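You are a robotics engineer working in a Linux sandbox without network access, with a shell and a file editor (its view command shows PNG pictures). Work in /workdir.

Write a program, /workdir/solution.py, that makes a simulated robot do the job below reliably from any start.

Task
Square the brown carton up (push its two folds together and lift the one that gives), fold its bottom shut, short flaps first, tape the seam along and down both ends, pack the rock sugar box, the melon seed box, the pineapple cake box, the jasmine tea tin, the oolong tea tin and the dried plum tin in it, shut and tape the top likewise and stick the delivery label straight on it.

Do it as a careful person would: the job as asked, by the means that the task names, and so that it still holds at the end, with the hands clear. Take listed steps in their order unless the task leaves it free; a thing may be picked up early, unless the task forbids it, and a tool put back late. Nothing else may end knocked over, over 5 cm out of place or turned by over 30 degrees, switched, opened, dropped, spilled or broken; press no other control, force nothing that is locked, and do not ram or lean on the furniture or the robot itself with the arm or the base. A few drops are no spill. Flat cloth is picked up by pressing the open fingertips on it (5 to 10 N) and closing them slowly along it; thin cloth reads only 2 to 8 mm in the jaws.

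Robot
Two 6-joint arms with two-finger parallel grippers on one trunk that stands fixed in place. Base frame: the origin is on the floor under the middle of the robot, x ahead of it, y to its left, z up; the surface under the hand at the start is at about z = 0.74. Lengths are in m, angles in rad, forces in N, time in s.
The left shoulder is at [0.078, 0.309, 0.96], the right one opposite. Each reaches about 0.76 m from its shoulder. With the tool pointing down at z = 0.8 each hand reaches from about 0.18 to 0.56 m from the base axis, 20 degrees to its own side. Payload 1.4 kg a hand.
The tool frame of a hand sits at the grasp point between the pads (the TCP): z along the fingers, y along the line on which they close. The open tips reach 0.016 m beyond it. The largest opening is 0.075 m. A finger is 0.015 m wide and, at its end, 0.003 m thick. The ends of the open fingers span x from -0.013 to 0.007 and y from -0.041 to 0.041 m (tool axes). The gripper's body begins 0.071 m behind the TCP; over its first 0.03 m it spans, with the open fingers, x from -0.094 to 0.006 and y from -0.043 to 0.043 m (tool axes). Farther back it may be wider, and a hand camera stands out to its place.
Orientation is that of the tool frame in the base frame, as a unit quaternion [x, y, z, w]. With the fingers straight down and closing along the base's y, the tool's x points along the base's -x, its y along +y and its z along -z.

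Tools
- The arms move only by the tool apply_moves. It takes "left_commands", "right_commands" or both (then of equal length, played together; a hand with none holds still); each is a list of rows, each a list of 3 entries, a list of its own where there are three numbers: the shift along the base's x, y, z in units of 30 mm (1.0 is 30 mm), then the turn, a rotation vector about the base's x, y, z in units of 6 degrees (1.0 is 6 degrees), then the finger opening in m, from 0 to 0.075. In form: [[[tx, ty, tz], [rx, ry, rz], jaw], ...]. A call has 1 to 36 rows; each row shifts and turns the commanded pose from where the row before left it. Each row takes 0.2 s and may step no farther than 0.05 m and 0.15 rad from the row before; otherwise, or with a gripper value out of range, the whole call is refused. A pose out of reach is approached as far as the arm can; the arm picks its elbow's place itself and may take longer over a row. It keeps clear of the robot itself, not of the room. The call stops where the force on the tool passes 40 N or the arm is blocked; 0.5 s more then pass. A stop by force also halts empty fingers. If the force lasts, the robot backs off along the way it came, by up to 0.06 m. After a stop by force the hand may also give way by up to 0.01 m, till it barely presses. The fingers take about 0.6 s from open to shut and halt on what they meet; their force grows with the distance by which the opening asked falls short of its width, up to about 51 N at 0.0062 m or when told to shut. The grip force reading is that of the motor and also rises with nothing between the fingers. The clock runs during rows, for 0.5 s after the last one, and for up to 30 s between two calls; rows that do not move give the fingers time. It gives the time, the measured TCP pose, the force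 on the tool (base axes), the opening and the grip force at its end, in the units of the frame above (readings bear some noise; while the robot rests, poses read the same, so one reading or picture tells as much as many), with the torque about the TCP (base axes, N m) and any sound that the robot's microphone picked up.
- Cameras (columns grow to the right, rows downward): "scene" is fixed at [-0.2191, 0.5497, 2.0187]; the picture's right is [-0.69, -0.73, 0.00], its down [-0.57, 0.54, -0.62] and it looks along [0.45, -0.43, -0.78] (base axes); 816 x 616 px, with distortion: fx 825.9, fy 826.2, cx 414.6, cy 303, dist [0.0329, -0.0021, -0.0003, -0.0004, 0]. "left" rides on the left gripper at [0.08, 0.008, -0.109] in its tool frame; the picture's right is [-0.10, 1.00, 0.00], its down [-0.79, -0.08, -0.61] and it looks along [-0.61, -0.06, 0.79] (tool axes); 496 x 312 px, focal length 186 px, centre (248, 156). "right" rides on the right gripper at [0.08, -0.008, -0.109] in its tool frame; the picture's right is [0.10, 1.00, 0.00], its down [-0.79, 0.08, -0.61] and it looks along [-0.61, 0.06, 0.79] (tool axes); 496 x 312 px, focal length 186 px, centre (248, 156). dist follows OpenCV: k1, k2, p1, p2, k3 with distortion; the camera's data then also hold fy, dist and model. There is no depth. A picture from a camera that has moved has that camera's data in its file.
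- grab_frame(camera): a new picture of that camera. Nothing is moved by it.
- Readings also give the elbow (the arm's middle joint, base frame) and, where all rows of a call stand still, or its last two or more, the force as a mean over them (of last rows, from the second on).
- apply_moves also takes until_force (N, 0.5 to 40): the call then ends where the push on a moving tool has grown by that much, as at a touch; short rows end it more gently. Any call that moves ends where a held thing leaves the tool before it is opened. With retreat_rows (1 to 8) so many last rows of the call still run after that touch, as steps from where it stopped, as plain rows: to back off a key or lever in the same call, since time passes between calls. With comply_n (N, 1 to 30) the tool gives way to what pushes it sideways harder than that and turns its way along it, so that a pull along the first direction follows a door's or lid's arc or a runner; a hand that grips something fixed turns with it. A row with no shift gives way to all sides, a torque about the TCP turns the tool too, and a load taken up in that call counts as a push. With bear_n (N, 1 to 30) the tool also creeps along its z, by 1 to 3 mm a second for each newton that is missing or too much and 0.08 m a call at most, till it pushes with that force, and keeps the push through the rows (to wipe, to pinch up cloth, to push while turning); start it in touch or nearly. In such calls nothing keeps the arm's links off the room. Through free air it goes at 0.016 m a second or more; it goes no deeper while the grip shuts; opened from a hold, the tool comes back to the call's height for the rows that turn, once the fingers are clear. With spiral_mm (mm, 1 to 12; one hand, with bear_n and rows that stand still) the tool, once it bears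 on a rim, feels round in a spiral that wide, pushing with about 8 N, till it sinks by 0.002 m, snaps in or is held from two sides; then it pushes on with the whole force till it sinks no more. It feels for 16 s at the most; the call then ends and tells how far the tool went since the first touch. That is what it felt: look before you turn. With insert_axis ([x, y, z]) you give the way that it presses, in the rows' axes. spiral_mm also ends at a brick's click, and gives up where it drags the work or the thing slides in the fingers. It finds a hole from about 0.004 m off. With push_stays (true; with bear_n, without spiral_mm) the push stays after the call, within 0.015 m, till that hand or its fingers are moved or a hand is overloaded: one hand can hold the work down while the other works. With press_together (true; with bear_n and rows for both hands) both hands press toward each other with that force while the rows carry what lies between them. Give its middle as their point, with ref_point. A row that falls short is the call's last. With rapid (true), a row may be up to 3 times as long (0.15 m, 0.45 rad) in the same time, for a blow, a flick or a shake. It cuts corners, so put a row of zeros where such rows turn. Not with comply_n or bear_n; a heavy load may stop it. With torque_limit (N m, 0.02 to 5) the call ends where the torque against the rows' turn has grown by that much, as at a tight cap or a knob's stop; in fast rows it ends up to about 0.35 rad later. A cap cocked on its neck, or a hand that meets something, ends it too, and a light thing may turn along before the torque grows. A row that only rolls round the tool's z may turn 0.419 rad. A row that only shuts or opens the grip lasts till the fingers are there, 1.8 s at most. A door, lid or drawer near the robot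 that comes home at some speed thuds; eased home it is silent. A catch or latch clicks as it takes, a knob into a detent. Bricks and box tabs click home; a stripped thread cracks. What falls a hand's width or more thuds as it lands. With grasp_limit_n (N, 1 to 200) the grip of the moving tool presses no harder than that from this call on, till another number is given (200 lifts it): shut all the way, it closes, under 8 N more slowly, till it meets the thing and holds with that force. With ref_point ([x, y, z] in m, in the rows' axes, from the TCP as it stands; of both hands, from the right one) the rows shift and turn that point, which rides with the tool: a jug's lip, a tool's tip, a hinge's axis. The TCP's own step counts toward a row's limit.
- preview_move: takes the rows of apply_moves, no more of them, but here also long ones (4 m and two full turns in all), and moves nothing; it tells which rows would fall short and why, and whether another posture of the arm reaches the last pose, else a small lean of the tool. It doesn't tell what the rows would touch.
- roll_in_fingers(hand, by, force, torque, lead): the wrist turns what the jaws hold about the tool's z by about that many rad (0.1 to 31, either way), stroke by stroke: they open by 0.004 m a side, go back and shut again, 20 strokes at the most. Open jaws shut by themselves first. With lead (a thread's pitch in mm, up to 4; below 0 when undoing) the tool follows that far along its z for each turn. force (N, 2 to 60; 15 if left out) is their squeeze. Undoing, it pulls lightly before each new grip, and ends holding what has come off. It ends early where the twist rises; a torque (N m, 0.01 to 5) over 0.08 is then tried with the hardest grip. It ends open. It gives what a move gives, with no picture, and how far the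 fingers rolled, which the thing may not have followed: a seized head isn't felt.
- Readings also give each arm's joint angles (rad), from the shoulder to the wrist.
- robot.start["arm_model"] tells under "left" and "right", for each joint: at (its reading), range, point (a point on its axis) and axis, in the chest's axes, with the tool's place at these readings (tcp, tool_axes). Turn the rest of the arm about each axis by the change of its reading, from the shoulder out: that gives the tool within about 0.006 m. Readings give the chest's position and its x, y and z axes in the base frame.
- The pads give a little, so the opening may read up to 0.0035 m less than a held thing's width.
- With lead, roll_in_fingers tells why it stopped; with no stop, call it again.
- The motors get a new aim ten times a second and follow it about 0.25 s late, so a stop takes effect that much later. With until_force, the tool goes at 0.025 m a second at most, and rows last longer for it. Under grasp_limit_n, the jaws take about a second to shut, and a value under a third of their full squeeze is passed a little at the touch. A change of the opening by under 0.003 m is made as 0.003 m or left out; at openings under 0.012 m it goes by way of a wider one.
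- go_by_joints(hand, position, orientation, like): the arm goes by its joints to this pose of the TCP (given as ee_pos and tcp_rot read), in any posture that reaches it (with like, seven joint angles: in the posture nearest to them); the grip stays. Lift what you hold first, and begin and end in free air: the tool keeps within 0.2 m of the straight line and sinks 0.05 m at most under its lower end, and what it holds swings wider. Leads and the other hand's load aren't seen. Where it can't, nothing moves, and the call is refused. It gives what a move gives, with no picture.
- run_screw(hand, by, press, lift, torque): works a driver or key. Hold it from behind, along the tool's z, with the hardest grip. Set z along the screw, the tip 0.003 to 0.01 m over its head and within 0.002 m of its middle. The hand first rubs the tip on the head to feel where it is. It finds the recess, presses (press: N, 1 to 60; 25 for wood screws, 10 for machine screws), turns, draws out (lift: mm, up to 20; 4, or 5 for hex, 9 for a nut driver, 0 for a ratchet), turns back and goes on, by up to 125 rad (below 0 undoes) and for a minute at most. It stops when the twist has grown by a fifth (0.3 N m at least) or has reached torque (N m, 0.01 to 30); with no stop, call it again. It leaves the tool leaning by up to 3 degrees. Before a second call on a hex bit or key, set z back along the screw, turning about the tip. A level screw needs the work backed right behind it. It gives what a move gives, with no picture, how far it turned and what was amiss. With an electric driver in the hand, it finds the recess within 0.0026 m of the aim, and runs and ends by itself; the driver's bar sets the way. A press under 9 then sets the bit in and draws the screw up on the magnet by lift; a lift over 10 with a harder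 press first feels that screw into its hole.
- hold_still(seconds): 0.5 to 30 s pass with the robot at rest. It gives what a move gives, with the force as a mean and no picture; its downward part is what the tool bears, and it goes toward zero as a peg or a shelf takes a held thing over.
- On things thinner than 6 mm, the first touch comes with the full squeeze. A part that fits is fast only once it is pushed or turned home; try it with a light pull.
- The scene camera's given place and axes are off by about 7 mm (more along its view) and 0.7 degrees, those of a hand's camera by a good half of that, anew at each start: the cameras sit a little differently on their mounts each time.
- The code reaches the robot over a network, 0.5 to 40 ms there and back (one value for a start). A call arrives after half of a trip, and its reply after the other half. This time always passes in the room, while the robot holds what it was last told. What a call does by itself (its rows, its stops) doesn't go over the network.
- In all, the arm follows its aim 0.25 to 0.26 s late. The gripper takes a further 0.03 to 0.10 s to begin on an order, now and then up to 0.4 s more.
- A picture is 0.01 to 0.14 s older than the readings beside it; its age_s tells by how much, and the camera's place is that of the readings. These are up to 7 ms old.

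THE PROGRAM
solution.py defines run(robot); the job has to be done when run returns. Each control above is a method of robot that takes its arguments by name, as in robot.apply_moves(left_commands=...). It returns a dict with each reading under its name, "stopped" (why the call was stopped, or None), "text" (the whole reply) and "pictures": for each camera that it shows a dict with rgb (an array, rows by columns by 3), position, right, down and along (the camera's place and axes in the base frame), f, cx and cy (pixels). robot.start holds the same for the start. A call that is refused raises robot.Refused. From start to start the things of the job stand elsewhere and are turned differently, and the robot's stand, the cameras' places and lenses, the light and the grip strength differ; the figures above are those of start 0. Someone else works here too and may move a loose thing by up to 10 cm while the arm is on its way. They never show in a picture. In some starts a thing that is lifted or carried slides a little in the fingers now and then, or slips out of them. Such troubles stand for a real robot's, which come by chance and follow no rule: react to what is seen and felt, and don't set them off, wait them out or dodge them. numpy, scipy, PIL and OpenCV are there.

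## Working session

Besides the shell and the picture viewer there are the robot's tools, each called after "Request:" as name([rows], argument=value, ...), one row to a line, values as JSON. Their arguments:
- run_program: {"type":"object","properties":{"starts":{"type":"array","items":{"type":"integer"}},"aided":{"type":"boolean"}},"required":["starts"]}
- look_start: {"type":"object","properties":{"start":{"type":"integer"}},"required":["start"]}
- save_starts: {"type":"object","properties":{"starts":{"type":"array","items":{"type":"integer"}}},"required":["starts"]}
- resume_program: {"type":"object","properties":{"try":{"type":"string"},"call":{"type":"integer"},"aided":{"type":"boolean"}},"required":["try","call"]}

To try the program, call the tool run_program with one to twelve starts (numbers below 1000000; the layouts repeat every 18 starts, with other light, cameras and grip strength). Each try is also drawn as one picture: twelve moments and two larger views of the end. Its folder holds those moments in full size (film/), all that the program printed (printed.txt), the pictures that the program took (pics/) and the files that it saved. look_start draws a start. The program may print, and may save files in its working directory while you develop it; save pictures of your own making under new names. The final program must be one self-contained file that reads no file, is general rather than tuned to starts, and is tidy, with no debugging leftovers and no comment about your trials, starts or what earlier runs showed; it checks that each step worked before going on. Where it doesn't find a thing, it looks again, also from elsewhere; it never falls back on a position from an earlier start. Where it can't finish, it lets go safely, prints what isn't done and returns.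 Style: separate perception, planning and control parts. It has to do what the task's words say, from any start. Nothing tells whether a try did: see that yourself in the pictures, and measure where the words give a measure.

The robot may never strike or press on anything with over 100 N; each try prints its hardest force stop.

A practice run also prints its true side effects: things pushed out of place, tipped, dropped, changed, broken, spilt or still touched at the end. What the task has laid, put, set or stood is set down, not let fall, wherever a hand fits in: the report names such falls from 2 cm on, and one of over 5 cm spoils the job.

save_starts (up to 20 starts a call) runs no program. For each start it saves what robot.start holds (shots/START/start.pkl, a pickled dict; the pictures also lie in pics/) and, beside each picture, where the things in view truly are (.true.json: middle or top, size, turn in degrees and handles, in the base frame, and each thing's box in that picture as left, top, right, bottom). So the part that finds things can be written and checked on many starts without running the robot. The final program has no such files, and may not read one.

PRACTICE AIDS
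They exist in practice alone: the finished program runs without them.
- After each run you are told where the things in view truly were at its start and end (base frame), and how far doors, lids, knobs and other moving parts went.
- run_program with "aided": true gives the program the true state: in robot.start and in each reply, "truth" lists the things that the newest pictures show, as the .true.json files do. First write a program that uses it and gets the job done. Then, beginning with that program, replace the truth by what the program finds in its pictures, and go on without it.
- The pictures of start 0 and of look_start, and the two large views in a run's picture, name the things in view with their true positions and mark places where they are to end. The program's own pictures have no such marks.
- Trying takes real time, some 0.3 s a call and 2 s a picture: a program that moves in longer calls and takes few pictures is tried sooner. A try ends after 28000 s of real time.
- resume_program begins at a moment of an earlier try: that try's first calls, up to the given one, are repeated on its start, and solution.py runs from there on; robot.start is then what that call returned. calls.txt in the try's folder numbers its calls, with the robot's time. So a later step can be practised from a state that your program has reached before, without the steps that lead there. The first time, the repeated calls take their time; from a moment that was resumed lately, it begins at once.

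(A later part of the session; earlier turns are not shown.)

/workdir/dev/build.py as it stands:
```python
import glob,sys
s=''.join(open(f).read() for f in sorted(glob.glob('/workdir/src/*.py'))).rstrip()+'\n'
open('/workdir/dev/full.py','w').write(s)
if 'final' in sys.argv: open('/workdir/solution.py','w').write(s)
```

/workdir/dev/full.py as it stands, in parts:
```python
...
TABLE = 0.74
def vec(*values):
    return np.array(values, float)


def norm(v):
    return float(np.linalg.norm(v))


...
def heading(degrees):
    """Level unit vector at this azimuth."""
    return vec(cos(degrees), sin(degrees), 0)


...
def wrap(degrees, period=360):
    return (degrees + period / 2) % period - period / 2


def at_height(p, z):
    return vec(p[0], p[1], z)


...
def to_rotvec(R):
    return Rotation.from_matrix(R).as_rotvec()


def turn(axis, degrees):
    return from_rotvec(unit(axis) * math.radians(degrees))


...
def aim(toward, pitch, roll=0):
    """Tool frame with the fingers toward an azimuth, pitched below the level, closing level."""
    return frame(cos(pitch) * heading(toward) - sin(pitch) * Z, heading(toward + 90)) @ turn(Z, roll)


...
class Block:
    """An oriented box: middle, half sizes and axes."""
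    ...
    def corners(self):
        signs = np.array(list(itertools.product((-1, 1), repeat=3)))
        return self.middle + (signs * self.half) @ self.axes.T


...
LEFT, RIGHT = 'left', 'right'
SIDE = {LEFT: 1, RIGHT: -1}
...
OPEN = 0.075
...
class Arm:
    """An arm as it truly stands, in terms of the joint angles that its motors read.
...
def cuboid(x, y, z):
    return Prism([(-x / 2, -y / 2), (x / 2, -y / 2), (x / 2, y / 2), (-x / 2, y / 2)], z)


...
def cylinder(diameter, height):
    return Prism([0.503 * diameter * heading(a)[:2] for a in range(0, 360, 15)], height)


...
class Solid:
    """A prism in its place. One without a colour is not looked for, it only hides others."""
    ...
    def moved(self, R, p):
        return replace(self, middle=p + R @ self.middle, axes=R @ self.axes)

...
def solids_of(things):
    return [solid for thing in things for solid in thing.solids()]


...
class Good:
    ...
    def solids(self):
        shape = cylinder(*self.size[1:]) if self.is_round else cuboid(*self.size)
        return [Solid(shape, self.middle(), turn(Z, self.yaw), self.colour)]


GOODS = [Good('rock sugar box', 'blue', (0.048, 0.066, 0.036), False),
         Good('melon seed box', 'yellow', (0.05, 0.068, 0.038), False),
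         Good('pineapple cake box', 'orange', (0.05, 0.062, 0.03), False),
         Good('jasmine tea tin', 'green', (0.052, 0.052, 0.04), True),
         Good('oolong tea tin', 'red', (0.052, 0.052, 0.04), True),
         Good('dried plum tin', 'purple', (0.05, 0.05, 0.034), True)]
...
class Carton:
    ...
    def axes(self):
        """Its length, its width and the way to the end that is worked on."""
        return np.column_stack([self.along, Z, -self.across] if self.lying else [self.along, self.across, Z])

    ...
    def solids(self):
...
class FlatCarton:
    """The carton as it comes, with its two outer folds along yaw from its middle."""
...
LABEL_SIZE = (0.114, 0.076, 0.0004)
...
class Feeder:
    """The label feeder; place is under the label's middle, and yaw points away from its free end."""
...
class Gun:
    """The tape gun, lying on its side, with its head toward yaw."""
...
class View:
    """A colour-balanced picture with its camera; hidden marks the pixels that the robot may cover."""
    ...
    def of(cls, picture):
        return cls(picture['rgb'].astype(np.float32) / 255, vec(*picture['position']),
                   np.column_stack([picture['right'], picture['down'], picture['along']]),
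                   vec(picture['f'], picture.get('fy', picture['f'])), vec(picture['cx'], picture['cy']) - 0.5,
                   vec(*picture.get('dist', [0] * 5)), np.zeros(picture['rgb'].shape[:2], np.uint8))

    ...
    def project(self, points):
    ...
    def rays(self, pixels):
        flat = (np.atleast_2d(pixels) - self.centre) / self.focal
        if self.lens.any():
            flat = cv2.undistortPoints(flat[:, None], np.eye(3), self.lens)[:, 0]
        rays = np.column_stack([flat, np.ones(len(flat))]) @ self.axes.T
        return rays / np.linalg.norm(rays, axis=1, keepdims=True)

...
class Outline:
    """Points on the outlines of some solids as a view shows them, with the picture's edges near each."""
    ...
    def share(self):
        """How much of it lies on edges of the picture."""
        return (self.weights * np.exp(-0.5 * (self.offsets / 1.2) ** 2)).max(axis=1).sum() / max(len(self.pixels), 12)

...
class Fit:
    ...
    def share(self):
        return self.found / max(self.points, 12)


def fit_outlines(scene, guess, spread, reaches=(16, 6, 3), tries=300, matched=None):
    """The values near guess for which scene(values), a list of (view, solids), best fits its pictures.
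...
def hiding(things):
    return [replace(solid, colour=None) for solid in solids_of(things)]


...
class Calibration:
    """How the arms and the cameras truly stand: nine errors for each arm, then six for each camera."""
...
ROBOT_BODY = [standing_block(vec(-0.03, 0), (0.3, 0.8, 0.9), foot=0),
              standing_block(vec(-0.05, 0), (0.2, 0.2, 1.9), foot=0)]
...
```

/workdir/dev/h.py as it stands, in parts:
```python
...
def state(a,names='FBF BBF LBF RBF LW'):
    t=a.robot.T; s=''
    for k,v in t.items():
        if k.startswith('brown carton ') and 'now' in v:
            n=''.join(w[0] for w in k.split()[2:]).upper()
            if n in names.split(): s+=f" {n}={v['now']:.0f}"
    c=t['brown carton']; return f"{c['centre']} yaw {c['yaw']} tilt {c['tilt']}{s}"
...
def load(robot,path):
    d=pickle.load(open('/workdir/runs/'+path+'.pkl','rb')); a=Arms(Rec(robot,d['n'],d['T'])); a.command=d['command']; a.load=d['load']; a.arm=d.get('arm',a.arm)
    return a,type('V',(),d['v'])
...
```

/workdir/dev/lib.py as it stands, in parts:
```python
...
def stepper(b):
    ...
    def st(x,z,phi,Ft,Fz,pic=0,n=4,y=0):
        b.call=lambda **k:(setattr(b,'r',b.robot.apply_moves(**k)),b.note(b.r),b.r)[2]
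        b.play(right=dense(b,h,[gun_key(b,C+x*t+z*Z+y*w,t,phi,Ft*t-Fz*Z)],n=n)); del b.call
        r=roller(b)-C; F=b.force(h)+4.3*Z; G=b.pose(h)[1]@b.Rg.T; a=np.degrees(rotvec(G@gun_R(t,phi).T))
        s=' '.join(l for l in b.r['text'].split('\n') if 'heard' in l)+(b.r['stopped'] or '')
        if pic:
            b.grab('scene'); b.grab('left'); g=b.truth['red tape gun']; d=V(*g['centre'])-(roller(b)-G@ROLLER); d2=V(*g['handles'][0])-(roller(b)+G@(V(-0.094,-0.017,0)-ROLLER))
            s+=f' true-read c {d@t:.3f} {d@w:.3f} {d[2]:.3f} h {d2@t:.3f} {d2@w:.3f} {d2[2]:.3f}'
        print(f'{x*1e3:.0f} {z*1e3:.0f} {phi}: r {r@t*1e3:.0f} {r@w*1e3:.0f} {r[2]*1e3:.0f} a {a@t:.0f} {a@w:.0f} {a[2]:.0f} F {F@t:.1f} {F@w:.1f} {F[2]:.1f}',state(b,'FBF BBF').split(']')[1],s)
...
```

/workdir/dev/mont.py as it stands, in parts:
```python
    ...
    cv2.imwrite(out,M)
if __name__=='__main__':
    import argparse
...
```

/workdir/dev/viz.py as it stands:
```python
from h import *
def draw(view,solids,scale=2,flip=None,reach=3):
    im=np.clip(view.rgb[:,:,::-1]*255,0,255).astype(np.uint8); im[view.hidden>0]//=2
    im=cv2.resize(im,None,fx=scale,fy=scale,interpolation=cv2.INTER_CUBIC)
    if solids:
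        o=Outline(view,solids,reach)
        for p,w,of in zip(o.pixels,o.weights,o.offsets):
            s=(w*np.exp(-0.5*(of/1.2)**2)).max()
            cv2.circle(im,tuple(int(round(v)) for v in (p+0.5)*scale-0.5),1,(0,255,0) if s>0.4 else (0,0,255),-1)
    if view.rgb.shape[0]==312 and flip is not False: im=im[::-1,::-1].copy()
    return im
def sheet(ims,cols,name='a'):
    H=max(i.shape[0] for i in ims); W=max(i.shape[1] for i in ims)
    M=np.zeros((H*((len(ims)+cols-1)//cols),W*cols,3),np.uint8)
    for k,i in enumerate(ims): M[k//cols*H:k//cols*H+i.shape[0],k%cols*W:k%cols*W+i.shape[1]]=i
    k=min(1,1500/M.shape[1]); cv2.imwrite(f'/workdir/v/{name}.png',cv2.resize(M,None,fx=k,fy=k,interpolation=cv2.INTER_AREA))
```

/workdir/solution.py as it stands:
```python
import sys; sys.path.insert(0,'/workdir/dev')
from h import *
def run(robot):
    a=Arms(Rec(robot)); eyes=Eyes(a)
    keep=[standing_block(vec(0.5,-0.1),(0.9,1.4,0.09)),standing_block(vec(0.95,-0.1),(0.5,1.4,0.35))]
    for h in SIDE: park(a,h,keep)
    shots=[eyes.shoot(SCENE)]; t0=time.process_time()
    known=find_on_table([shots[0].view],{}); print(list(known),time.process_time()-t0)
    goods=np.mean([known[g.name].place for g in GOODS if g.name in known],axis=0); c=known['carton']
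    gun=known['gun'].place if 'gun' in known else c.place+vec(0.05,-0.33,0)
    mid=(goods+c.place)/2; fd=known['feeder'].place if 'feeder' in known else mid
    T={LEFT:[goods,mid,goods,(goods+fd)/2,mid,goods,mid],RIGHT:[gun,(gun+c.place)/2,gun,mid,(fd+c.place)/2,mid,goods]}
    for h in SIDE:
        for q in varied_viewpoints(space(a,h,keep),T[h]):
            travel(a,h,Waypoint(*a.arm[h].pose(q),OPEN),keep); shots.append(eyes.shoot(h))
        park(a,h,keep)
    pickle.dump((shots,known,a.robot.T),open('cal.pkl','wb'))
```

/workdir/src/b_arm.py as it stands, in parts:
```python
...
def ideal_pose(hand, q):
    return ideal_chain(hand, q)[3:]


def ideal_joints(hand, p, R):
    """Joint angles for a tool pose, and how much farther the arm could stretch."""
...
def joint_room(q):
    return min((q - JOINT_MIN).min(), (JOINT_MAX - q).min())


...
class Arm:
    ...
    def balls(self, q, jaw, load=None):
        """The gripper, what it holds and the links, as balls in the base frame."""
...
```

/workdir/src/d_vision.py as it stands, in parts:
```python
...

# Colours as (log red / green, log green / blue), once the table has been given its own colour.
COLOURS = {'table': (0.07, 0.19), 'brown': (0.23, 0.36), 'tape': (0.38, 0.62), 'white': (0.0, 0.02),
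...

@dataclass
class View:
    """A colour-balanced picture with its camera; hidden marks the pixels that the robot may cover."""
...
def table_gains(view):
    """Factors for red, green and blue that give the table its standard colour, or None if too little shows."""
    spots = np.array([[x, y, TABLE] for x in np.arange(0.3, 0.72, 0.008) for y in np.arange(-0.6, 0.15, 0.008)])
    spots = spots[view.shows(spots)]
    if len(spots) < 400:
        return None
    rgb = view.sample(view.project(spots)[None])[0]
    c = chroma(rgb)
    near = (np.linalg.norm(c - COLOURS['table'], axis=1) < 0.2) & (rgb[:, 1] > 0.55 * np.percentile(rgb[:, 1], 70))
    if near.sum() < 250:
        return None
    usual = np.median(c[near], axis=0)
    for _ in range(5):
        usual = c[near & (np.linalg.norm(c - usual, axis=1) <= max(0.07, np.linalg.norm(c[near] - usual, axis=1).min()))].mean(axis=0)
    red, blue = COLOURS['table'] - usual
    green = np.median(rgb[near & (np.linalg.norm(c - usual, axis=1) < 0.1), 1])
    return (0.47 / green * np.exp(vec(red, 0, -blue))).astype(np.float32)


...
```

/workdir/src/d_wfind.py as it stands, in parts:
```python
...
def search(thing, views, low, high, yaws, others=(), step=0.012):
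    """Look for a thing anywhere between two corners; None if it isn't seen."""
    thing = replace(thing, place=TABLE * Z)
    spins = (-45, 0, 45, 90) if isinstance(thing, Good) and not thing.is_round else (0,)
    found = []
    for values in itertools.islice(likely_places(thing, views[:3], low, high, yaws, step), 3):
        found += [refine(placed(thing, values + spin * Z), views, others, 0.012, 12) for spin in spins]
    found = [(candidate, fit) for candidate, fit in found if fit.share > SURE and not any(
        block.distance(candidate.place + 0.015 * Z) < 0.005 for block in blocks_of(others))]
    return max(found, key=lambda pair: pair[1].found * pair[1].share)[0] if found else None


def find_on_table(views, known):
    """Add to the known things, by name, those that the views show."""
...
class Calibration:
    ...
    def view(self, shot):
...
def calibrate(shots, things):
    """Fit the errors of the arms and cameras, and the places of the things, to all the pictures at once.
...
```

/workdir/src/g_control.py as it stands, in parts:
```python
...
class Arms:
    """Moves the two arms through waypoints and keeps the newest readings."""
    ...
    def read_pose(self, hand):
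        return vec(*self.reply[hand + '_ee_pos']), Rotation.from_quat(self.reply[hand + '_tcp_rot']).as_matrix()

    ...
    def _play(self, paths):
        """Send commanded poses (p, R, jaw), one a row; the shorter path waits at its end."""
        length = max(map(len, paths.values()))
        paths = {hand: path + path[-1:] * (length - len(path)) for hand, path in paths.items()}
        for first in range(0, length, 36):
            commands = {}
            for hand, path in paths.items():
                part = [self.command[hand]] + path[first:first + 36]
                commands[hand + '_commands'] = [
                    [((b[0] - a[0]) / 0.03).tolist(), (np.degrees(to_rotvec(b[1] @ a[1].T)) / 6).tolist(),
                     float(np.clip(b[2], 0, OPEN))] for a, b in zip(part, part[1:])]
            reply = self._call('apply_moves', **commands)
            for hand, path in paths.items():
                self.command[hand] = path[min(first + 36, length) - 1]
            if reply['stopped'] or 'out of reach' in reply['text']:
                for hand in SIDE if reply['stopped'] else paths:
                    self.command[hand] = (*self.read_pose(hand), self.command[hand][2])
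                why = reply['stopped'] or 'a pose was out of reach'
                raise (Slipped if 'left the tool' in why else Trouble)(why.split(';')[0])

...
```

View /workdir/v/a.png

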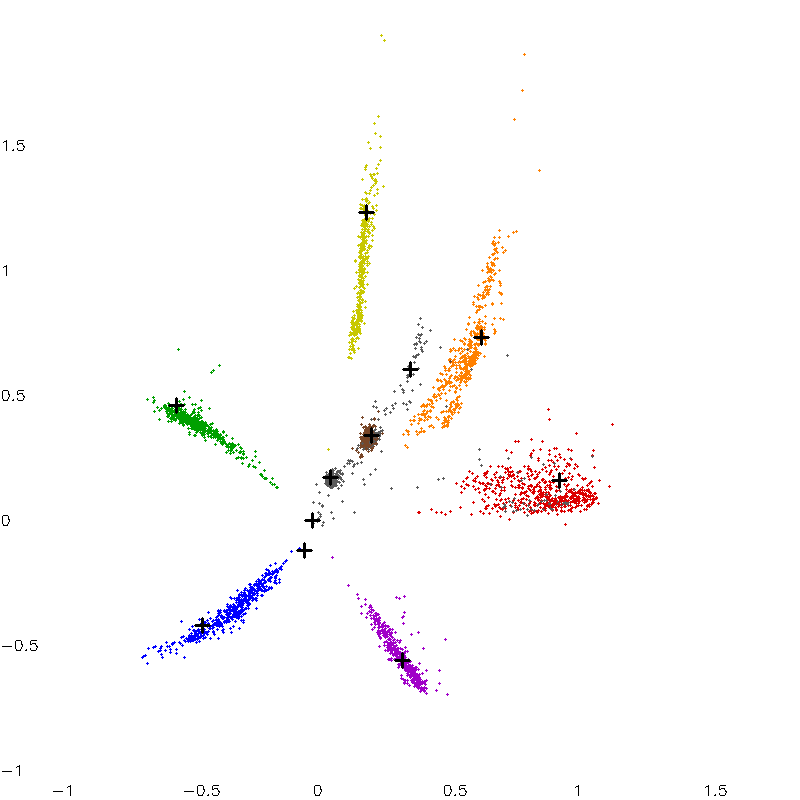

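```bash
cd /workdir; python3 - <<'E'
s=open('src/d_vision.py').read()
a=s.index('# Colours as (log'); b=s.index('@dataclass\nclass View')
s=s[:a]+'''# Colours as (log red / green, log green / blue), from pale to deep, once the table has its own colour.
COLOURS = {'table': [(0.07, 0.19)], 'white': [(0.0, 0.02)], 'brown': [(0.23, 0.35), (0.38, 0.62), (0.44, 0.85)],
           'blue': [(-0.16, -0.21), (-0.7, -0.57)], 'yellow': [(0.14, 0.65), (0.26, 1.7)],
           'orange': [(0.44, 0.4), (0.64, 0.72), (0.76, 1.4)], 'green': [(-0.2, 0.22), (-0.62, 0.5)],
           'red': [(0.58, 0.1), (1.15, 0.14)], 'purple': [(0.17, -0.28), (0.45, -0.72)]}
EDGE_BIAS = 0.5     # pixels by which the brighter side of an edge seems to spread


def chroma(rgb):
    logs = np.log(np.maximum(rgb, 0) + 0.015)
    return np.stack([logs[..., 0] - logs[..., 1], logs[..., 1] - logs[..., 2]], axis=-1)


@functools.cache
def colour_chart(colour):
    """For chromas from -2 to 2 in steps of 0.01: how surely each is the named colour."""
    grid = np.stack(np.mgrid[-200:201, -200:201], axis=-1) / 100
    distance = {}
    for name, line in COLOURS.items():
        shades = [shade for a, b in zip(line, line[1:]) for shade in np.linspace(a, b, 12)] or line
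        distance[name] = np.min([np.linalg.norm(grid - shade, axis=-1) for shade in shades], axis=0)
    mine = distance.pop(colour)
    return np.clip(0.5 + (np.min(list(distance.values()), axis=0) - mine) / 0.12, 0, 1)


def likeness(rgb, colour):
    """How surely (0 to 1) each pixel has the named colour; the table has a brightness of about 0.5."""
    c, light = chroma(rgb), rgb.max(axis=-1)
    if colour == 'dark':
        return np.clip((0.36 - light) / 0.1, 0, 1) * np.clip(3.5 - 10 * np.linalg.norm(c + vec(0.03, 0.1), axis=-1), 0, 1)
    index = np.clip(100 * c + 200.5, 0, 400).astype(int)
    darkest = {'white': 0.6, 'table': 0.2}.get(colour, 0.06)
    return colour_chart(colour)[index[..., 0], index[..., 1]] * np.clip(0.5 + 4 * (light / darkest - 1), 0, 1)


'''+s[b:]
s=s.replace("COLOURS['table']","COLOURS['table'][0]")
open('src/d_vision.py','w').write(s)
s=open('src/d_wfind.py').read()
s=s.replace("    thing = replace(thing, place=TABLE * Z)\n","    thing = replace(thing, place=TABLE * Z)\n")
open('src/d_wfind.py','w').write(s)
E
python3 dev/build.py; cat > dev/cal.py <<'E'
import sys; sys.path.insert(0,'/workdir/dev')
from viz import *
def truth_things(T):
    out={}
    for g in GOODS:
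        if g.name in T: out[g.name]=replace(g,place=at_height(T[g.name]['centre'],TABLE),yaw=T[g.name]['yaw'])
    c=T['brown carton']; out['carton']=FlatCarton(at_height(vec(*c['centre'])+0.075*heading(c['yaw']),TABLE),c['yaw'])
    if 'delivery label' in T: out['feeder']=Feeder(at_height(T['delivery label']['centre'],TABLE),T['delivery label']['yaw']+90)
    if 'red tape gun' in T: out['gun']=Gun(at_height(T['red tape gun']['centre'],TABLE),T['red tape gun']['yaw'])
    return out
def errs(k,T):
    t=truth_things(T); return ' '.join(f"{n[:4]}({1e3*(k[n].place-t[n].place)[0]:.0f},{1e3*(k[n].place-t[n].place)[1]:.0f},{0 if n.endswith('tin') else wrap(k[n].yaw-t[n].yaw,180):.0f})" for n in k if n in t)
if __name__=='__main__':
  for path in sys.argv[1:]:
    shots,_,T=pickle.load(open(f'/workdir/runs/{path}/cal.pkl','rb')); t0=time.process_time()
    k=find_on_table([shots[0].view],{}); print(path,errs(k,T),round(time.process_time()-t0,1))
    cal,k,ag=calibrate(shots,k); print('  ',errs(k,T),ag,round(time.process_time()-t0,1))
    v=cal.values
    for i,h in enumerate(SIDE): print('  ',h,np.degrees(v[9*i:9*i+6]).round(1),(v[9*i+6:9*i+9]*1e3).round(1),'mount(tool)',(shots[1+7*i].view.axes@v[18+6*i:21+6*i]@ideal_pose(h,shots[1+7*i].joints)[1]*1e3).round(1))
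    views=[cal.view(s) for s in shots]; k=find_on_table(views[:1]+views[8:]+views[1:8],k); print('  ',errs(k,T),round(time.process_time()-t0,1))
    pickle.dump((cal,k),open(f'/tmp/{path}.pkl','wb'))
E
python3 dev/cal.py 052_start0 052_start4
```

```text
052_start0 cart(-4,-3,1) gun(48,48,41) feed(-16,-3,-0) oolo(-3,-3,0) drie(-4,-3,0) 5.6
   cart(-4,-4,0) gun(51,46,40) feed(-11,-1,-0) oolo(-2,-1,0) drie(-2,-1,0) {'left': np.int64(6), 'right': np.int64(6), 'scene': np.int64(1)} 8.6
   left [-0.3 -1.5 -0.8  1.7  0.   2.8] [ 1.3  0.9 -3.9] mount(tool) [ 3.5  0.3 -5.2]
   right [ 0.5 -0.8  0.2  0.5  2.3  0.2] [-1.9 -1.7 -3.4] mount(tool) [-6.   1.6 -1.7]
   cart(-4,-4,0) gun(51,46,40) feed(-11,-1,-0) oolo(-2,-1,0) drie(-2,-1,0) rock(-3,-1,-1) pine(-4,-1,1) 9.8
052_start4 cart(4,-6,0) gun(3,-7,1) feed(3,-3,-1) rock(2,-3,1) melo(3,-3,0) pine(2,-3,0) jasm(1,-3,0) oolo(2,-2,0) drie(3,-3,0) 1.2
   cart(-0,-5,-0) gun(-4,-1,0) feed(-9,-4,-1) rock(-1,0,-0) melo(-1,-1,0) pine(1,0,-1) jasm(0,2,0) oolo(-0,-0,0) drie(-0,1,0) {'left': np.int64(7), 'right': np.int64(6), 'scene': np.int64(1)} 5.2
   left [-0.8 -1.1  0.4  1.9 -1.2 -2.1] [ 1.2  6.  -2.5] mount(tool) [-5.2  0.2 -2.7]
   right [ 0.4  0.1  0.8  1.4  0.1 -1.6] [-1.2 -7.3 -1.6] mount(tool) [ 1.9 -0.8 -8. ]
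   cart(-0,-5,-0) gun(-4,-1,0) feed(-9,-4,-1) rock(-1,0,-0) melo(-1,-1,0) pine(1,0,-1) jasm(0,2,0) oolo(-0,-0,0) drie(-0,1,0) 5.3
```

```bash
cd /workdir; cat > /tmp/t.py <<'E'
import sys; sys.path.insert(0,'/workdir/dev')
from cal import *
ims=[]
shots,_,T=pickle.load(open('runs/052_start0/cal.pkl','rb')); ims.append(cv2.resize(draw(shots[0].view,None,1),(496,374)))
shots,_,T=pickle.load(open('runs/052_start4/cal.pkl','rb')); cal,k=pickle.load(open('/tmp/052_start4.pkl','rb')); t=truth_things(T)
ims.append(cv2.resize(draw(shots[0].view,None,1),(496,374)))
for n,ids in (('gun',(8,9,10)),('feeder',(4,))):
    for i in ids:
        v=cal.view(shots[i]); im=draw(v,t[n].solids(),3,flip=False); c=v.project(t[n].place+0.03*Z)[0]*3
        ims.append(cv2.getRectSubPix(im,(496,374),tuple(c))[::-1,::-1])
sheet(ims,3)
E
python3 /tmp/t.py
```

```text
(no output)
```

View /workdir/v/a.png

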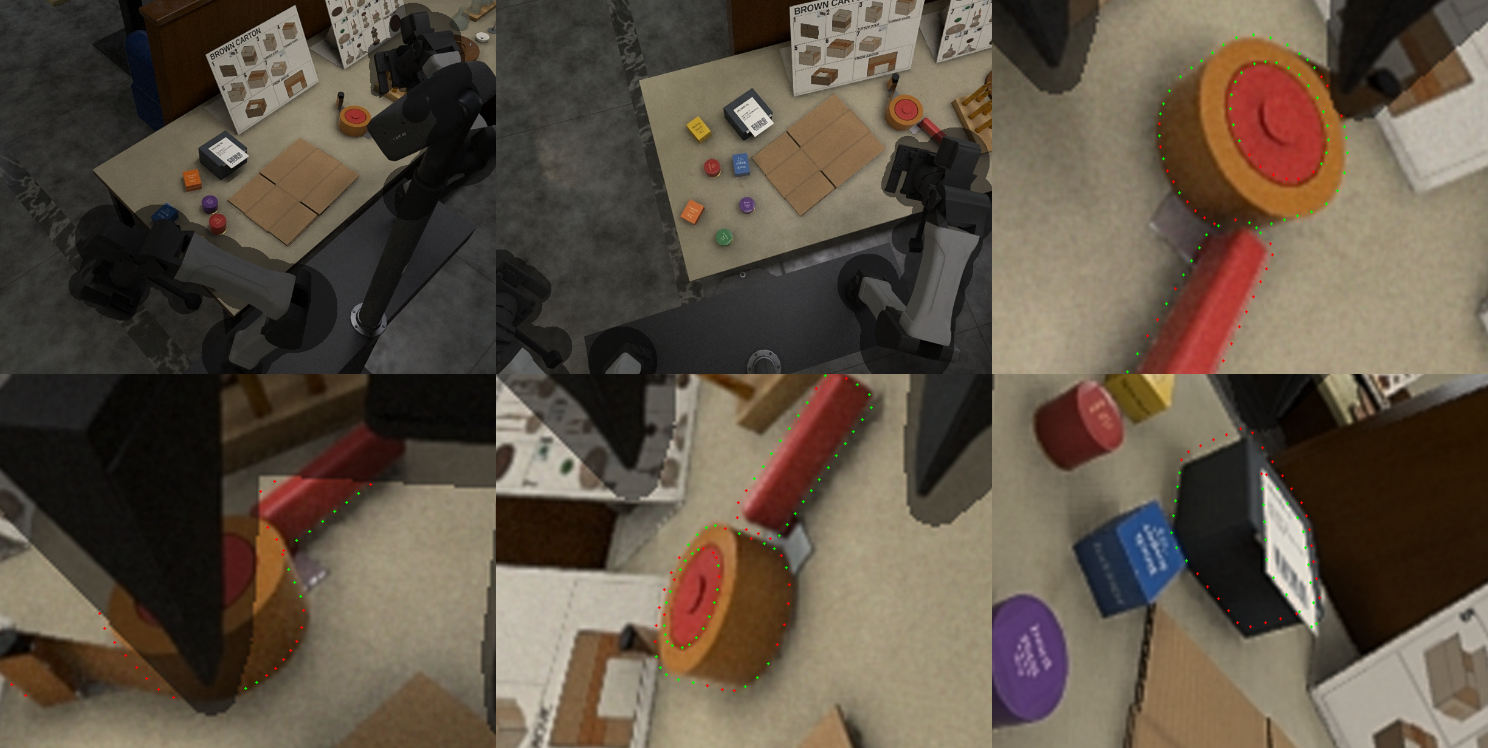

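```bash
cd /workdir; cat > /tmp/t.py <<'E'
import sys; sys.path.insert(0,'/workdir/dev')
from cal import *
from scipy.optimize import least_squares
data=[]
for path in ('052_start0','052_start4'):
    shots,_,T=pickle.load(open(f'runs/{path}/cal.pkl','rb')); cal,k=pickle.load(open(f'/tmp/{path}.pkl','rb')); t=truth_things(T)
    goods=solids_of([t[g.name] for g in GOODS])+t['feeder'].solids()[1:]+hiding([t['feeder']])[:1]+t['carton'].solids()
    f=fit_outlines(lambda x:[(c.view(s),goods) for c in [Calibration(x)] for s in shots],cal.values,Calibration.SPREAD,(6,4,3),0); cal=Calibration(f.values); print(f.share)
    pickle.dump(cal,open(f'/tmp/{path}_true.pkl','wb'))
    data+=[(cal.view(s),t) for s in shots]
def dims(name,make,x0,sp):
    def scene(x):
        return [(v,[s.moved(turn(Z,t[name].yaw),t[name].place) for s in make(x)]) for v,t in data]
    f=fit_outlines(scene,x0,sp,(8,5,3,3),0); print(name,(f.values*1e3).round(1),(f.spread*1e3).round(1),round(f.share,2),f.points)
I=np.eye(3)
dims('feeder',lambda x:[Solid(cuboid(x[1]-x[0],x[2],x[3]),vec((x[0]+x[1])/2,0,x[3]/2),I,'dark'),Solid(cuboid(x[4],x[5],0.0004),vec(x[6],0,x[7]),I,'white')],[-0.022,0.085,0.116,0.073,0.114,0.076,0,0.075],[0.008]*8)
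dims('carton',lambda x:[Solid(cuboid(x[0],x[1],x[2]),vec(x[3],0,x[2]/2),I,'brown')],[0.375,0.252,0.009,0],[0.005]*4)
dims('gun',lambda x:[Solid(cylinder(x[0],x[1]),vec(x[2],x[3],0.029),I,'brown'),Solid(cylinder(x[4],0.002),vec(x[2],x[3],x[5]),I,'red'),Solid(cuboid(x[7]-x[6],x[8],x[9]),vec((x[6]+x[7])/2,x[10],0.029),I,'red')],[0.108,0.048,0.038,0.0085,0.07,0.054,-0.152,-0.022,0.022,0.03,-0.017],[0.005]*11)
for g in GOODS: dims(g.name,lambda x:[Solid(cylinder(x[0],x[2]) if g.is_round else cuboid(*x),vec(0,0,x[2]/2),I,g.colour)],g.size,[0.003]*3)
ims=[]
for s in range(18):
    d=pickle.load(open(f'/workdir/shots/{s}/start.pkl','rb')); v=View.of(d['pictures']['scene'])
    if s==0: r=v.rays(vec(684,206))[0]; H=v.position-r*v.position[1]/r[1]; print('head',H)
    px=v.project(H)[0]
    if 30<px[0]<790 and 30<px[1]<590 and len(ims)<4:
        v.rgb=v.rgb**0.6; im=draw(v,None,1)
        for p in v.project(Block(H,vec(0.04,0.1,0.04),I).corners()): cv2.circle(im,tuple(map(int,p)),3,(0,255,0),-1)
        for z in np.arange(1,1.6,0.1): cv2.circle(im,tuple(map(int,v.project(vec(-0.05,0,z))[0])),3,(0,0,255),-1)
        ims.append(cv2.resize(im,None,fx=0.6,fy=0.6))
sheet(ims,2)
E
python3 /tmp/t.py; python3 - <<'E'
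s=open('/workdir/src/g_control.py').read()
s=s.replace("why = reply['stopped'] or 'a pose was out of reach'","why = reply['stopped'] or next(line for line in reply['text'].split('\\n') if 'out of reach' in line)")
open('/workdir/src/g_control.py','w').write(s)
E
python3 dev/build.py; cat > solution.py <<'E'
import sys; sys.path.insert(0,'/workdir/dev')
from h import *
def run(robot):
    print(robot.start['text'][:600]); print(robot.start['right_joint angles'],robot.start['right_ee_pos'],robot.start['left_ee_pos'])
E
```

```text
0.751982138505526
0.7469022108888812
feeder [-24.2  82.8 116.   73.8 114.   76.   -0.6  74.8] [5.7 5.7 8.  0.4 8.  8.  0.3 0.2] 0.71 1240
carton [375.  252.    8.6   3.6] [5.  5.  0.3 0.1] 0.63 1531
gun [ 108.    48.    36.7    8.7   70.    53.  -153.   -23.    22.    30.   -19. ] [5.  5.  0.2 0.2 5.  0.4 3.6 3.6 5.  5.  0.3] 0.62 839
rock sugar box [48.  66.  35.4] [3.  3.  0.5] 0.85 477
melon seed box [50.  68.  36.8] [3.  3.  0.5] 0.81 293
pineapple cake box [50.  62.  29.9] [3.  3.  0.5] 0.85 361
jasmine tea tin [52.  52.  40.1] [3.  3.  0.5] 0.72 269
oolong tea tin [52.  52.  40.3] [3.  3.  0.5] 0.86 455
dried plum tin [50.  50.  34.7] [3.  3.  0.5] 0.8 509
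head [0.004 0.    1.481]
```

Request:
resume_program(try="052_start10", call=21, aided=true)

```text
start 10: the program ran to its end; ended at 50 s after 0 calls; force stops 0; side effects: none; picture: runs/053_start10/film.png
truly, at the start (base frame, m): brown carton middle [0.299, -0.045, 0.742], turned -90.0 degrees; rock sugar box middle [0.21, 0.305, 0.758], turned -28.0 degrees; brown carton inside top [0.254, -0.045, 0.818], turned -90.0 degrees; melon seed box middle [0.551, 0.267, 0.759], turned 110.0 degrees; pineapple cake box middle [0.225, 0.179, 0.755], turned -103.0 degrees; jasmine tea tin middle [0.527, 0.153, 0.76], turned -40.0 degrees; oolong tea tin middle [0.426, 0.13, 0.76], turned -121.0 degrees; dried plum tin middle [0.421, 0.281, 0.757], turned 50.0 degrees; delivery label middle [0.529, 0.01, 0.815], turned -90.0 degrees; brown carton left wall middle [0.299, -0.01, 0.748], turned to 2.0 degrees (shut 90.0, open 0.0); brown carton left bottom flap middle [0.214, -0.01, 0.748], turned to 0.0 degrees (shut 90.0, open 0.0); brown carton front bottom flap middle [0.21, -0.045, 0.742], turned to 0.0 degrees (shut 90.0, open 0.0); brown carton back wall middle [0.299, -0.195, 0.751], turned to 178.0 degrees (shut 90.0, open 0.0); brown carton left top flap middle [0.384, -0.01, 0.748], turned to 0.0 degrees (shut 90.0, open 0.0); brown carton back bottom flap middle [0.21, -0.195, 0.751], turned to 0.0 degrees (shut 90.0, open 0.0); brown carton front top flap middle [0.388, -0.045, 0.742], turned to 0.0 degrees (shut 90.0, open 0.0)
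truly, at the end (base frame, m): brown carton middle [0.299, -0.045, 0.742], turned -90.0 degrees; rock sugar box middle [0.21, 0.305, 0.758], turned -28.0 degrees; brown carton inside top [0.254, -0.045, 0.818], turned -90.0 degrees; melon seed box middle [0.551, 0.267, 0.759], turned 110.0 degrees; pineapple cake box middle [0.225, 0.179, 0.755], turned -103.0 degrees; jasmine tea tin middle [0.527, 0.153, 0.76], turned -40.0 degrees; oolong tea tin middle [0.426, 0.13, 0.76], turned -121.0 degrees; dried plum tin middle [0.421, 0.281, 0.757], turned 50.0 degrees; delivery label middle [0.529, 0.01, 0.815], turned -90.0 degrees; red tape gun middle [0.333, -0.453, 0.769], turned 5.0 degrees; brown carton back wall middle [0.299, -0.195, 0.751], turned to 178.0 degrees (shut 90.0, open 0.0); brown carton back bottom flap middle [0.21, -0.195, 0.751], turned to 0.0 degrees (shut 90.0, open 0.0); brown carton back top flap middle [0.388, -0.195, 0.751], turned to 0.0 degrees (shut 90.0, open 0.0); brown carton front bottom flap middle [0.21, -0.045, 0.742], turned to 0.0 degrees (shut 90.0, open 0.0); long post middle [0.319, -0.671, 0.827], turned 90.0 degrees; long post middle [0.369, -0.671, 0.827], turned 90.0 degrees
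truly, parts that move: brown carton left wall turns from 90 (shut) to 0 (open) degrees: 2 at the start, 2 to 2 on the way, 2 at the end; brown carton left bottom flap turns from 90 (shut) to 0 (open) degrees: 0 at the start, 0 to 0 on the way, 0 at the end; brown carton front bottom flap turns from 90 (shut) to 0 (open) degrees: 0 at the start, 0 to 0 on the way, 0 at the end; brown carton back wall turns from 90 (shut) to 0 (open) degrees: 178 at the start, 178 to 178 on the way, 178 at the end; brown carton left top flap turns from 90 (shut) to 0 (open) degrees: 0 at the start, 0 to 0 on the way, 0 at the end; brown carton back bottom flap turns from 90 (shut) to 0 (open) degrees: 0 at the start, 0 to 0 on the way, 0 at the end; brown carton front top flap turns from 90 (shut) to 0 (open) degrees: 0 at the start, 0 to 0 on the way, 0 at the end; brown carton back top flap turns from 90 (shut) to 0 (open) degrees: 0 at the start, 0 to 0 on the way, 0 at the end
clock: 50.2
left_ee_pos: [0.2706, 0.4289, 1.131]
left_tcp_rot: [-0.255, 0.915, 0.088, 0.301]
left_ft_force: [0.4, 0.0, -0.4]
left_ft_torque: [0.01, -0.03, 0.0]
left_width: 0.075
left_gripper_force: 0.1
left_joint angles: [-0.543, -0.346, 0.0, 1.559, 1.292, 1.578, -0.002]
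left_elbow: [-0.0, 0.2642, 1.208]
right_ee_pos: [0.2612, -0.3446, 0.8902]
right_tcp_rot: [0.106, 0.979, -0.016, 0.175]
right_ft_force: [0.2, -0.2, 0.4]
right_ft_torque: [-0.02, 0.01, 0.0]
right_width: 0.075
right_gripper_force: 0.0
right_joint angles: [-0.222, -0.374, 0.0, 2.485, 0.677, 1.562, -0.005]
right_elbow: [-0.015, -0.
[-0.222, -0.374, 0.0, 2.485, 0.677, 1.562, -0.005] [0.2612, -0.3446, 0.8902] [0.2706, 0.4289, 1.131]
```

```bash
cd /workdir; cat > solution.py <<'E'
import sys; sys.path.insert(0,'/workdir/dev')
from h import *
def run(robot):
    print(robot.start['text'][-420:]); rng=np.random.default_rng(0); a=Arms(robot); p0,R0=a.read_pose(RIGHT); out=[]
    while len(out)<260:
        R=aim(rng.uniform(-100,100),rng.uniform(10,110),rng.uniform(-100,100)); p=vec(rng.uniform(0.15,0.36),rng.uniform(-0.5,0.0),rng.uniform(0.78,1.1))
        q,st=ideal_joints(RIGHT,p,R)
        if joint_room(q)<0.03 or st<0.005: continue
        t=robot.preview_move(right_commands=[[((p-p0)/0.03).tolist(),(np.degrees(to_rotvec(R@R0.T))/6).tolist(),0.075]])['text']
        out.append((q,p,R,t))
    pickle.dump(out,open('prev.pkl','wb'))
E
cat > /tmp/t.py <<'E'
import sys; sys.path.insert(0,'/workdir/dev')
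from cal import *
data=[]
for path in ('052_start0','052_start4'):
    shots,_,T=pickle.load(open(f'runs/{path}/cal.pkl','rb')); cal=pickle.load(open(f'/tmp/{path}_true.pkl','rb')); t=truth_things(T)
    data+=[(cal.view(s),t) for s in shots]
def dims(name,make,x0):
    x=np.array(x0,float)
    def sc(x):
        o=[Outline(v,[s.moved(turn(Z,t[name].yaw),t[name].place) for s in make(x/1e3)],3) for v,t in data]
        return sum(a.share()*max(12,len(a.pixels)) for a in o)/sum(len(a.pixels) for a in o)
    best=sc(x)
    for step in (4,2,1):
        for i in range(len(x)):
            for sg in (1,-1):
                while True:
                    y=x.copy(); y[i]+=sg*step; s=sc(y)
                    if s<=best: break
                    x,best=y,s
    print(name,x,round(best,2))
I=np.eye(3)
dims('feeder',lambda x:[Solid(cuboid(x[1]-x[0],x[2],x[3]),vec((x[0]+x[1])/2,0,x[3]/2),I,'dark'),Solid(cuboid(*LABEL_SIZE),vec(0,0,0.075),I,'white')],[-24,83,116,73])
dims('carton',lambda x:[Solid(cuboid(x[1]-x[0],x[2],x[3]),vec((x[0]+x[1])/2,0,x[3]/2),I,'brown')],[-184,191,252,9])
dims('gun',lambda x:[Solid(cylinder(x[0],x[1]),vec(x[2],x[3],0.029),I,'brown'),Solid(cylinder(x[4],0.002),vec(x[2],x[3],x[5]),I,'red'),Solid(cuboid(x[7]-x[6],x[8],x[9]),vec((x[6]+x[7])/2,x[10],0.029),I,'red')],[108,48,37,8.5,70,53,-152,-22,22,28,-18])
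E
python3 /tmp/t.py
```

```text
feeder [-24.  84. 119.  74.] 0.73
carton [-183.  186.  252.   10.] 0.68
gun [ 108.    51.    37.     8.5   76.    53.  -151.   -23.    21.    31.   -19. ] 0.67
```

Request:
resume_program(try="052_start10", call=21, aided=true)

```text
start 10: the program ran to its end; ended at 59 s after 260 calls; force stops 0; side effects: none; picture: runs/054_start10/film.png
truly, at the start (base frame, m): brown carton middle [0.299, -0.045, 0.742], turned -90.0 degrees; rock sugar box middle [0.21, 0.305, 0.758], turned -28.0 degrees; brown carton inside top [0.254, -0.045, 0.818], turned -90.0 degrees; melon seed box middle [0.551, 0.267, 0.759], turned 110.0 degrees; pineapple cake box middle [0.225, 0.179, 0.755], turned -103.0 degrees; jasmine tea tin middle [0.527, 0.153, 0.76], turned -40.0 degrees; oolong tea tin middle [0.426, 0.13, 0.76], turned -121.0 degrees; dried plum tin middle [0.421, 0.281, 0.757], turned 50.0 degrees; delivery label middle [0.529, 0.01, 0.815], turned -90.0 degrees; brown carton left wall middle [0.299, -0.01, 0.748], turned to 2.0 degrees (shut 90.0, open 0.0); brown carton left bottom flap middle [0.214, -0.01, 0.748], turned to 0.0 degrees (shut 90.0, open 0.0); brown carton front bottom flap middle [0.21, -0.045, 0.742], turned to 0.0 degrees (shut 90.0, open 0.0); brown carton back wall middle [0.299, -0.195, 0.751], turned to 178.0 degrees (shut 90.0, open 0.0); brown carton left top flap middle [0.384, -0.01, 0.748], turned to 0.0 degrees (shut 90.0, open 0.0); brown carton back bottom flap middle [0.21, -0.195, 0.751], turned to 0.0 degrees (shut 90.0, open 0.0); brown carton front top flap middle [0.388, -0.045, 0.742], turned to 0.0 degrees (shut 90.0, open 0.0)
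truly, at the end (base frame, m): rock sugar box middle [0.21, 0.305, 0.758], turned -28.0 degrees; brown carton inside top [0.254, -0.045, 0.818], turned -90.0 degrees; melon seed box middle [0.551, 0.267, 0.759], turned 110.0 degrees; pineapple cake box middle [0.225, 0.179, 0.755], turned -103.0 degrees; jasmine tea tin middle [0.527, 0.153, 0.76], turned -40.0 degrees; oolong tea tin middle [0.426, 0.13, 0.76], turned -121.0 degrees; dried plum tin middle [0.421, 0.281, 0.757], turned 50.0 degrees; delivery label middle [0.529, 0.01, 0.815], turned -90.0 degrees; red tape gun middle [0.333, -0.453, 0.769], turned 5.0 degrees; brown carton back wall middle [0.299, -0.195, 0.751], turned to 178.0 degrees (shut 90.0, open 0.0); brown carton back bottom flap middle [0.21, -0.195, 0.751], turned to 0.0 degrees (shut 90.0, open 0.0); brown carton back top flap middle [0.388, -0.195, 0.751], turned to 0.0 degrees (shut 90.0, open 0.0); brown carton front bottom flap middle [0.21, -0.045, 0.742], turned to 0.0 degrees (shut 90.0, open 0.0); long post middle [0.319, -0.671, 0.827], turned 90.0 degrees; long post middle [0.369, -0.671, 0.827], turned 90.0 degrees; brown carton front top flap middle [0.388, -0.045, 0.742], turned to 0.0 degrees (shut 90.0, open 0.0)
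truly, parts that move: brown carton left wall turns from 90 (shut) to 0 (open) degrees: 2 at the start, 2 to 2 on the way, 2 at the end; brown carton left bottom flap turns from 90 (shut) to 0 (open) degrees: 0 at the start, 0 to 0 on the way, 0 at the end; brown carton front bottom flap turns from 90 (shut) to 0 (open) degrees: 0 at the start, 0 to 0 on the way, 0 at the end; brown carton back wall turns from 90 (shut) to 0 (open) degrees: 178 at the start, 178 to 178 on the way, 178 at the end; brown carton left top flap turns from 90 (shut) to 0 (open) degrees: 0 at the start, 0 to 0 on the way, 0 at the end; brown carton back bottom flap turns from 90 (shut) to 0 (open) degrees: 0 at the start, 0 to 0 on the way, 0 at the end; brown carton front top flap turns from 90 (shut) to 0 (open) degrees: 0 at the start, 0 to 0 on the way, 0 at the end; brown carton right wall turns from 90 (shut) to 0 (open) degrees: 2 at the start, 2 to 2 on the way, 2 at the end

right_joint angles: [-0.222, -0.374, 0.0, 2.485, 0.677, 1.562, -0.005]
right_elbow: [-0.015, -0.2829, 1.206]
right hand out of reach, approached as far as the arm can: row 14 (row 14: the arm would meet the robot's body; short by 0.008 m and 0.105 rad)
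right joints allow a turn about the tool's z of: [2.269, -2.269]
chest position: [-0.0001, -0.0, 0.96]
chest axes: [[1.0, 0.0, 0.0], [0.0, 1.0, 0.0], [0.0, 0.0, 1.0]]
```

View /workdir/v/a.png

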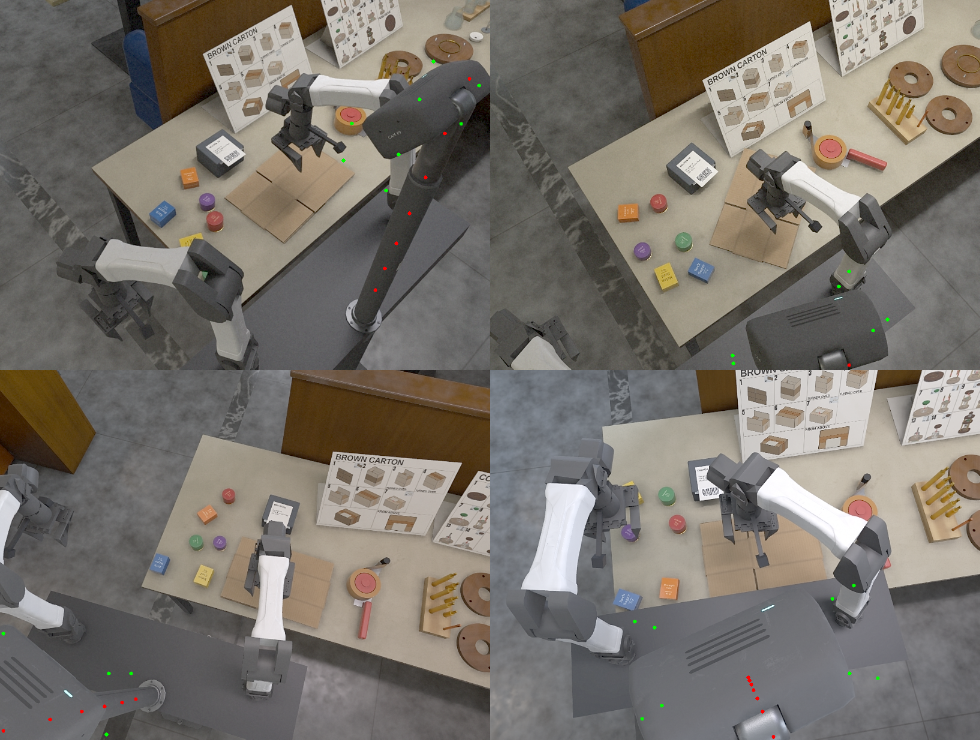

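```bash
cd /workdir; cat > /tmp/t.py <<'E'
import sys,re,collections; sys.path.insert(0,'/workdir/dev')
from h import *
D=pickle.load(open('runs/054_start10/prev.pkl','rb'))
print(collections.Counter(re.sub(r'[-\d.]+','#',t)[:230] for *_,t in D).most_common(6))
A=Arm(RIGHT); rows=[]
for q,p,R,t in D:
    b=A.balls(q,OPEN); hand=b[:-9]
    deck=min((ROBOT_BODY[0].distance(hand[:,:3])-hand[:,3]).min(),9)
    base=(np.linalg.norm(hand[:,None,:3]-np.array([[0.06,-0.3,z] for z in (0.91,0.94,0.97)]),axis=-1)-hand[:,3:]).min()
    up=(np.linalg.norm(hand[:,None,:3]-b[-4:,:3],axis=-1)-hand[:,3:]).min()
    rows.append((deck,base,up,"body" in t, 'another posture' in t or 'other posture' in t))
rows=np.array(rows); im=np.full((500,1000,3),255,np.uint8)
for d,b,u,bad,_ in rows:
    cv2.circle(im,(int(100+d*2000),int(480-b*2000)),3,(0,0,255) if bad else (0,160,0),-1); cv2.circle(im,(int(600+d*2000),int(480-u*2000)),3,(0,0,255) if bad else (0,160,0),-1)
for k in range(0,25,5):
    cv2.putText(im,str(k),(100+k*20,495),0,0.4,0); cv2.putText(im,str(k),(600+k*20,495),0,0.4,0); cv2.putText(im,str(k),(0,480-k*20),0,0.4,0)
cv2.imwrite('v/a.png',im)
E
python3 /tmp/t.py
```

```text
[('every row is in reach', 116), ("right hand would fall short: row # (row #: the arm would meet the robot's body; short by # m and # rad; another posture of the arm reaches the last pose)", 97), ("right hand would fall short: row # (row #: the arm would meet the robot's body; short by # m and # rad; no clear posture reaches the last pose from here; it does with the tool turned by [#, #, #] rad about the base axes)", 25), ("right hand would fall short: row # (row #: the arm would meet the robot's body; short by # m and # rad; no clear posture reaches the last pose from here)", 22)]
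```

View /workdir/v/a.png

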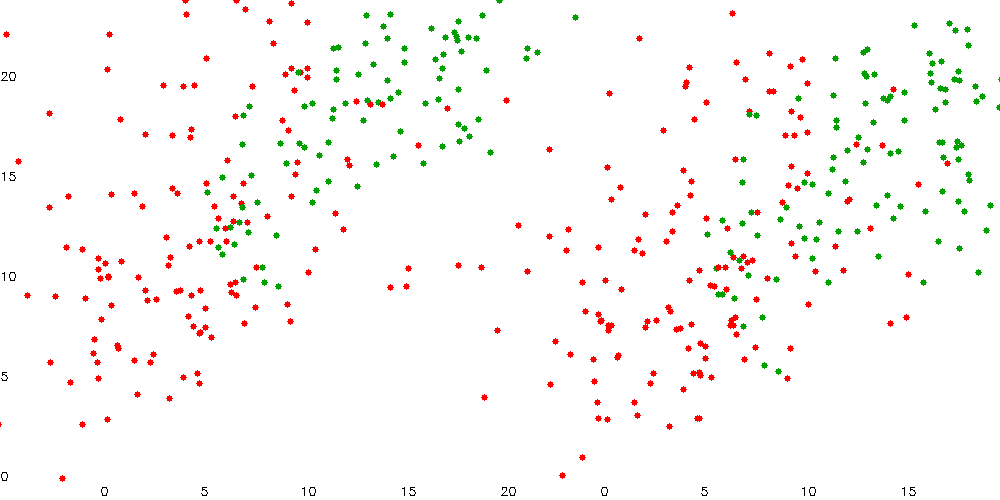

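```bash
cd /workdir; cat >> /tmp/t.py <<'E'
for name,sel in (('ok',lambda t:'every' in t),('other',lambda t:'another' in t),('bad',lambda t:'no clear' in t)):
    k=np.array([sel(t) for *_,t in D]); r=rows[k]; print(name,len(r),'deck',np.percentile(r[:,0],[0,5,50,90,100]),'base',np.percentile(r[:,1],[0,5,50,90,100]))
for (q,p,R,t),r in zip(D,rows):
    if 'no clear' in t and r[0]>0.035 or 'another' in t and (r[0]<0.0 or r[1]<0.06): print('BAD' if 'no clear' in t else 'oth',r[:3],'cam',p+R@CAMERA,'tcp',p,q.round(1))
E
python3 /tmp/t.py | tail -n +2 | cut -c1-170 | head -40
```

```text
ok 116 deck [0.054 0.067 0.144 0.198 0.238] base [0.097 0.117 0.203 0.26  0.327]
other 97 deck [-0.001  0.009  0.068  0.124  0.174] base [0.066 0.076 0.143 0.24  0.288]
bad 47 deck [-0.071 -0.056  0.001  0.042  0.05 ] base [0.001 0.028 0.091 0.177 0.233]
BAD [0.043 0.233 0.199] cam [ 0.256 -0.143  0.914] tcp [ 0.239 -0.061  0.808] [ 1.   0.4  2.1  0.7  1.5 -0.8]
BAD [0.047 0.077 0.053] cam [ 0.152 -0.28   0.953] tcp [ 0.259 -0.269  0.872] [-0.1 -0.3  2.5  0.6  1.3  0.1]
BAD [0.05  0.048 0.031] cam [ 0.108 -0.295  1.01 ] tcp [ 0.188 -0.29   0.901] [ 0.4 -0.3  2.4  1.1  1.8 -0. ]
BAD [0.045 0.117 0.1  ] cam [ 0.181 -0.36   0.932] tcp [ 0.195 -0.435  0.82 ] [-0.9  0.1  2.4  0.7  1.6  0.5]
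oth [-0.001  0.105  0.083] cam [ 0.19  -0.248  1.017] tcp [ 0.155 -0.171  0.912] [ 1.2 -0.4  2.4  1.1  1.6 -0.9]
BAD [0.042 0.051 0.045] cam [ 0.07  -0.372  0.958] tcp [ 0.189 -0.402  0.901] [-0.4 -0.9  2.7  0.8  1.7 -0.5]
BAD [0.049 0.053 0.031] cam [ 0.122 -0.338  0.966] tcp [ 0.222 -0.417  1.011] [-0.6 -1.4  2.7  0.5  1.7  0. ]
BAD [0.038 0.094 0.075] cam [ 0.122 -0.523  0.916] tcp [ 0.215 -0.481  0.828] [-0.8 -0.4  2.9  0.1  1.4 -1.7]
BAD [0.035 0.111 0.084] cam [ 0.175 -0.265  0.842] tcp [ 0.294 -0.305  0.791] [-0.  -0.1  2.8 -0.2  1.7  0.3]
```

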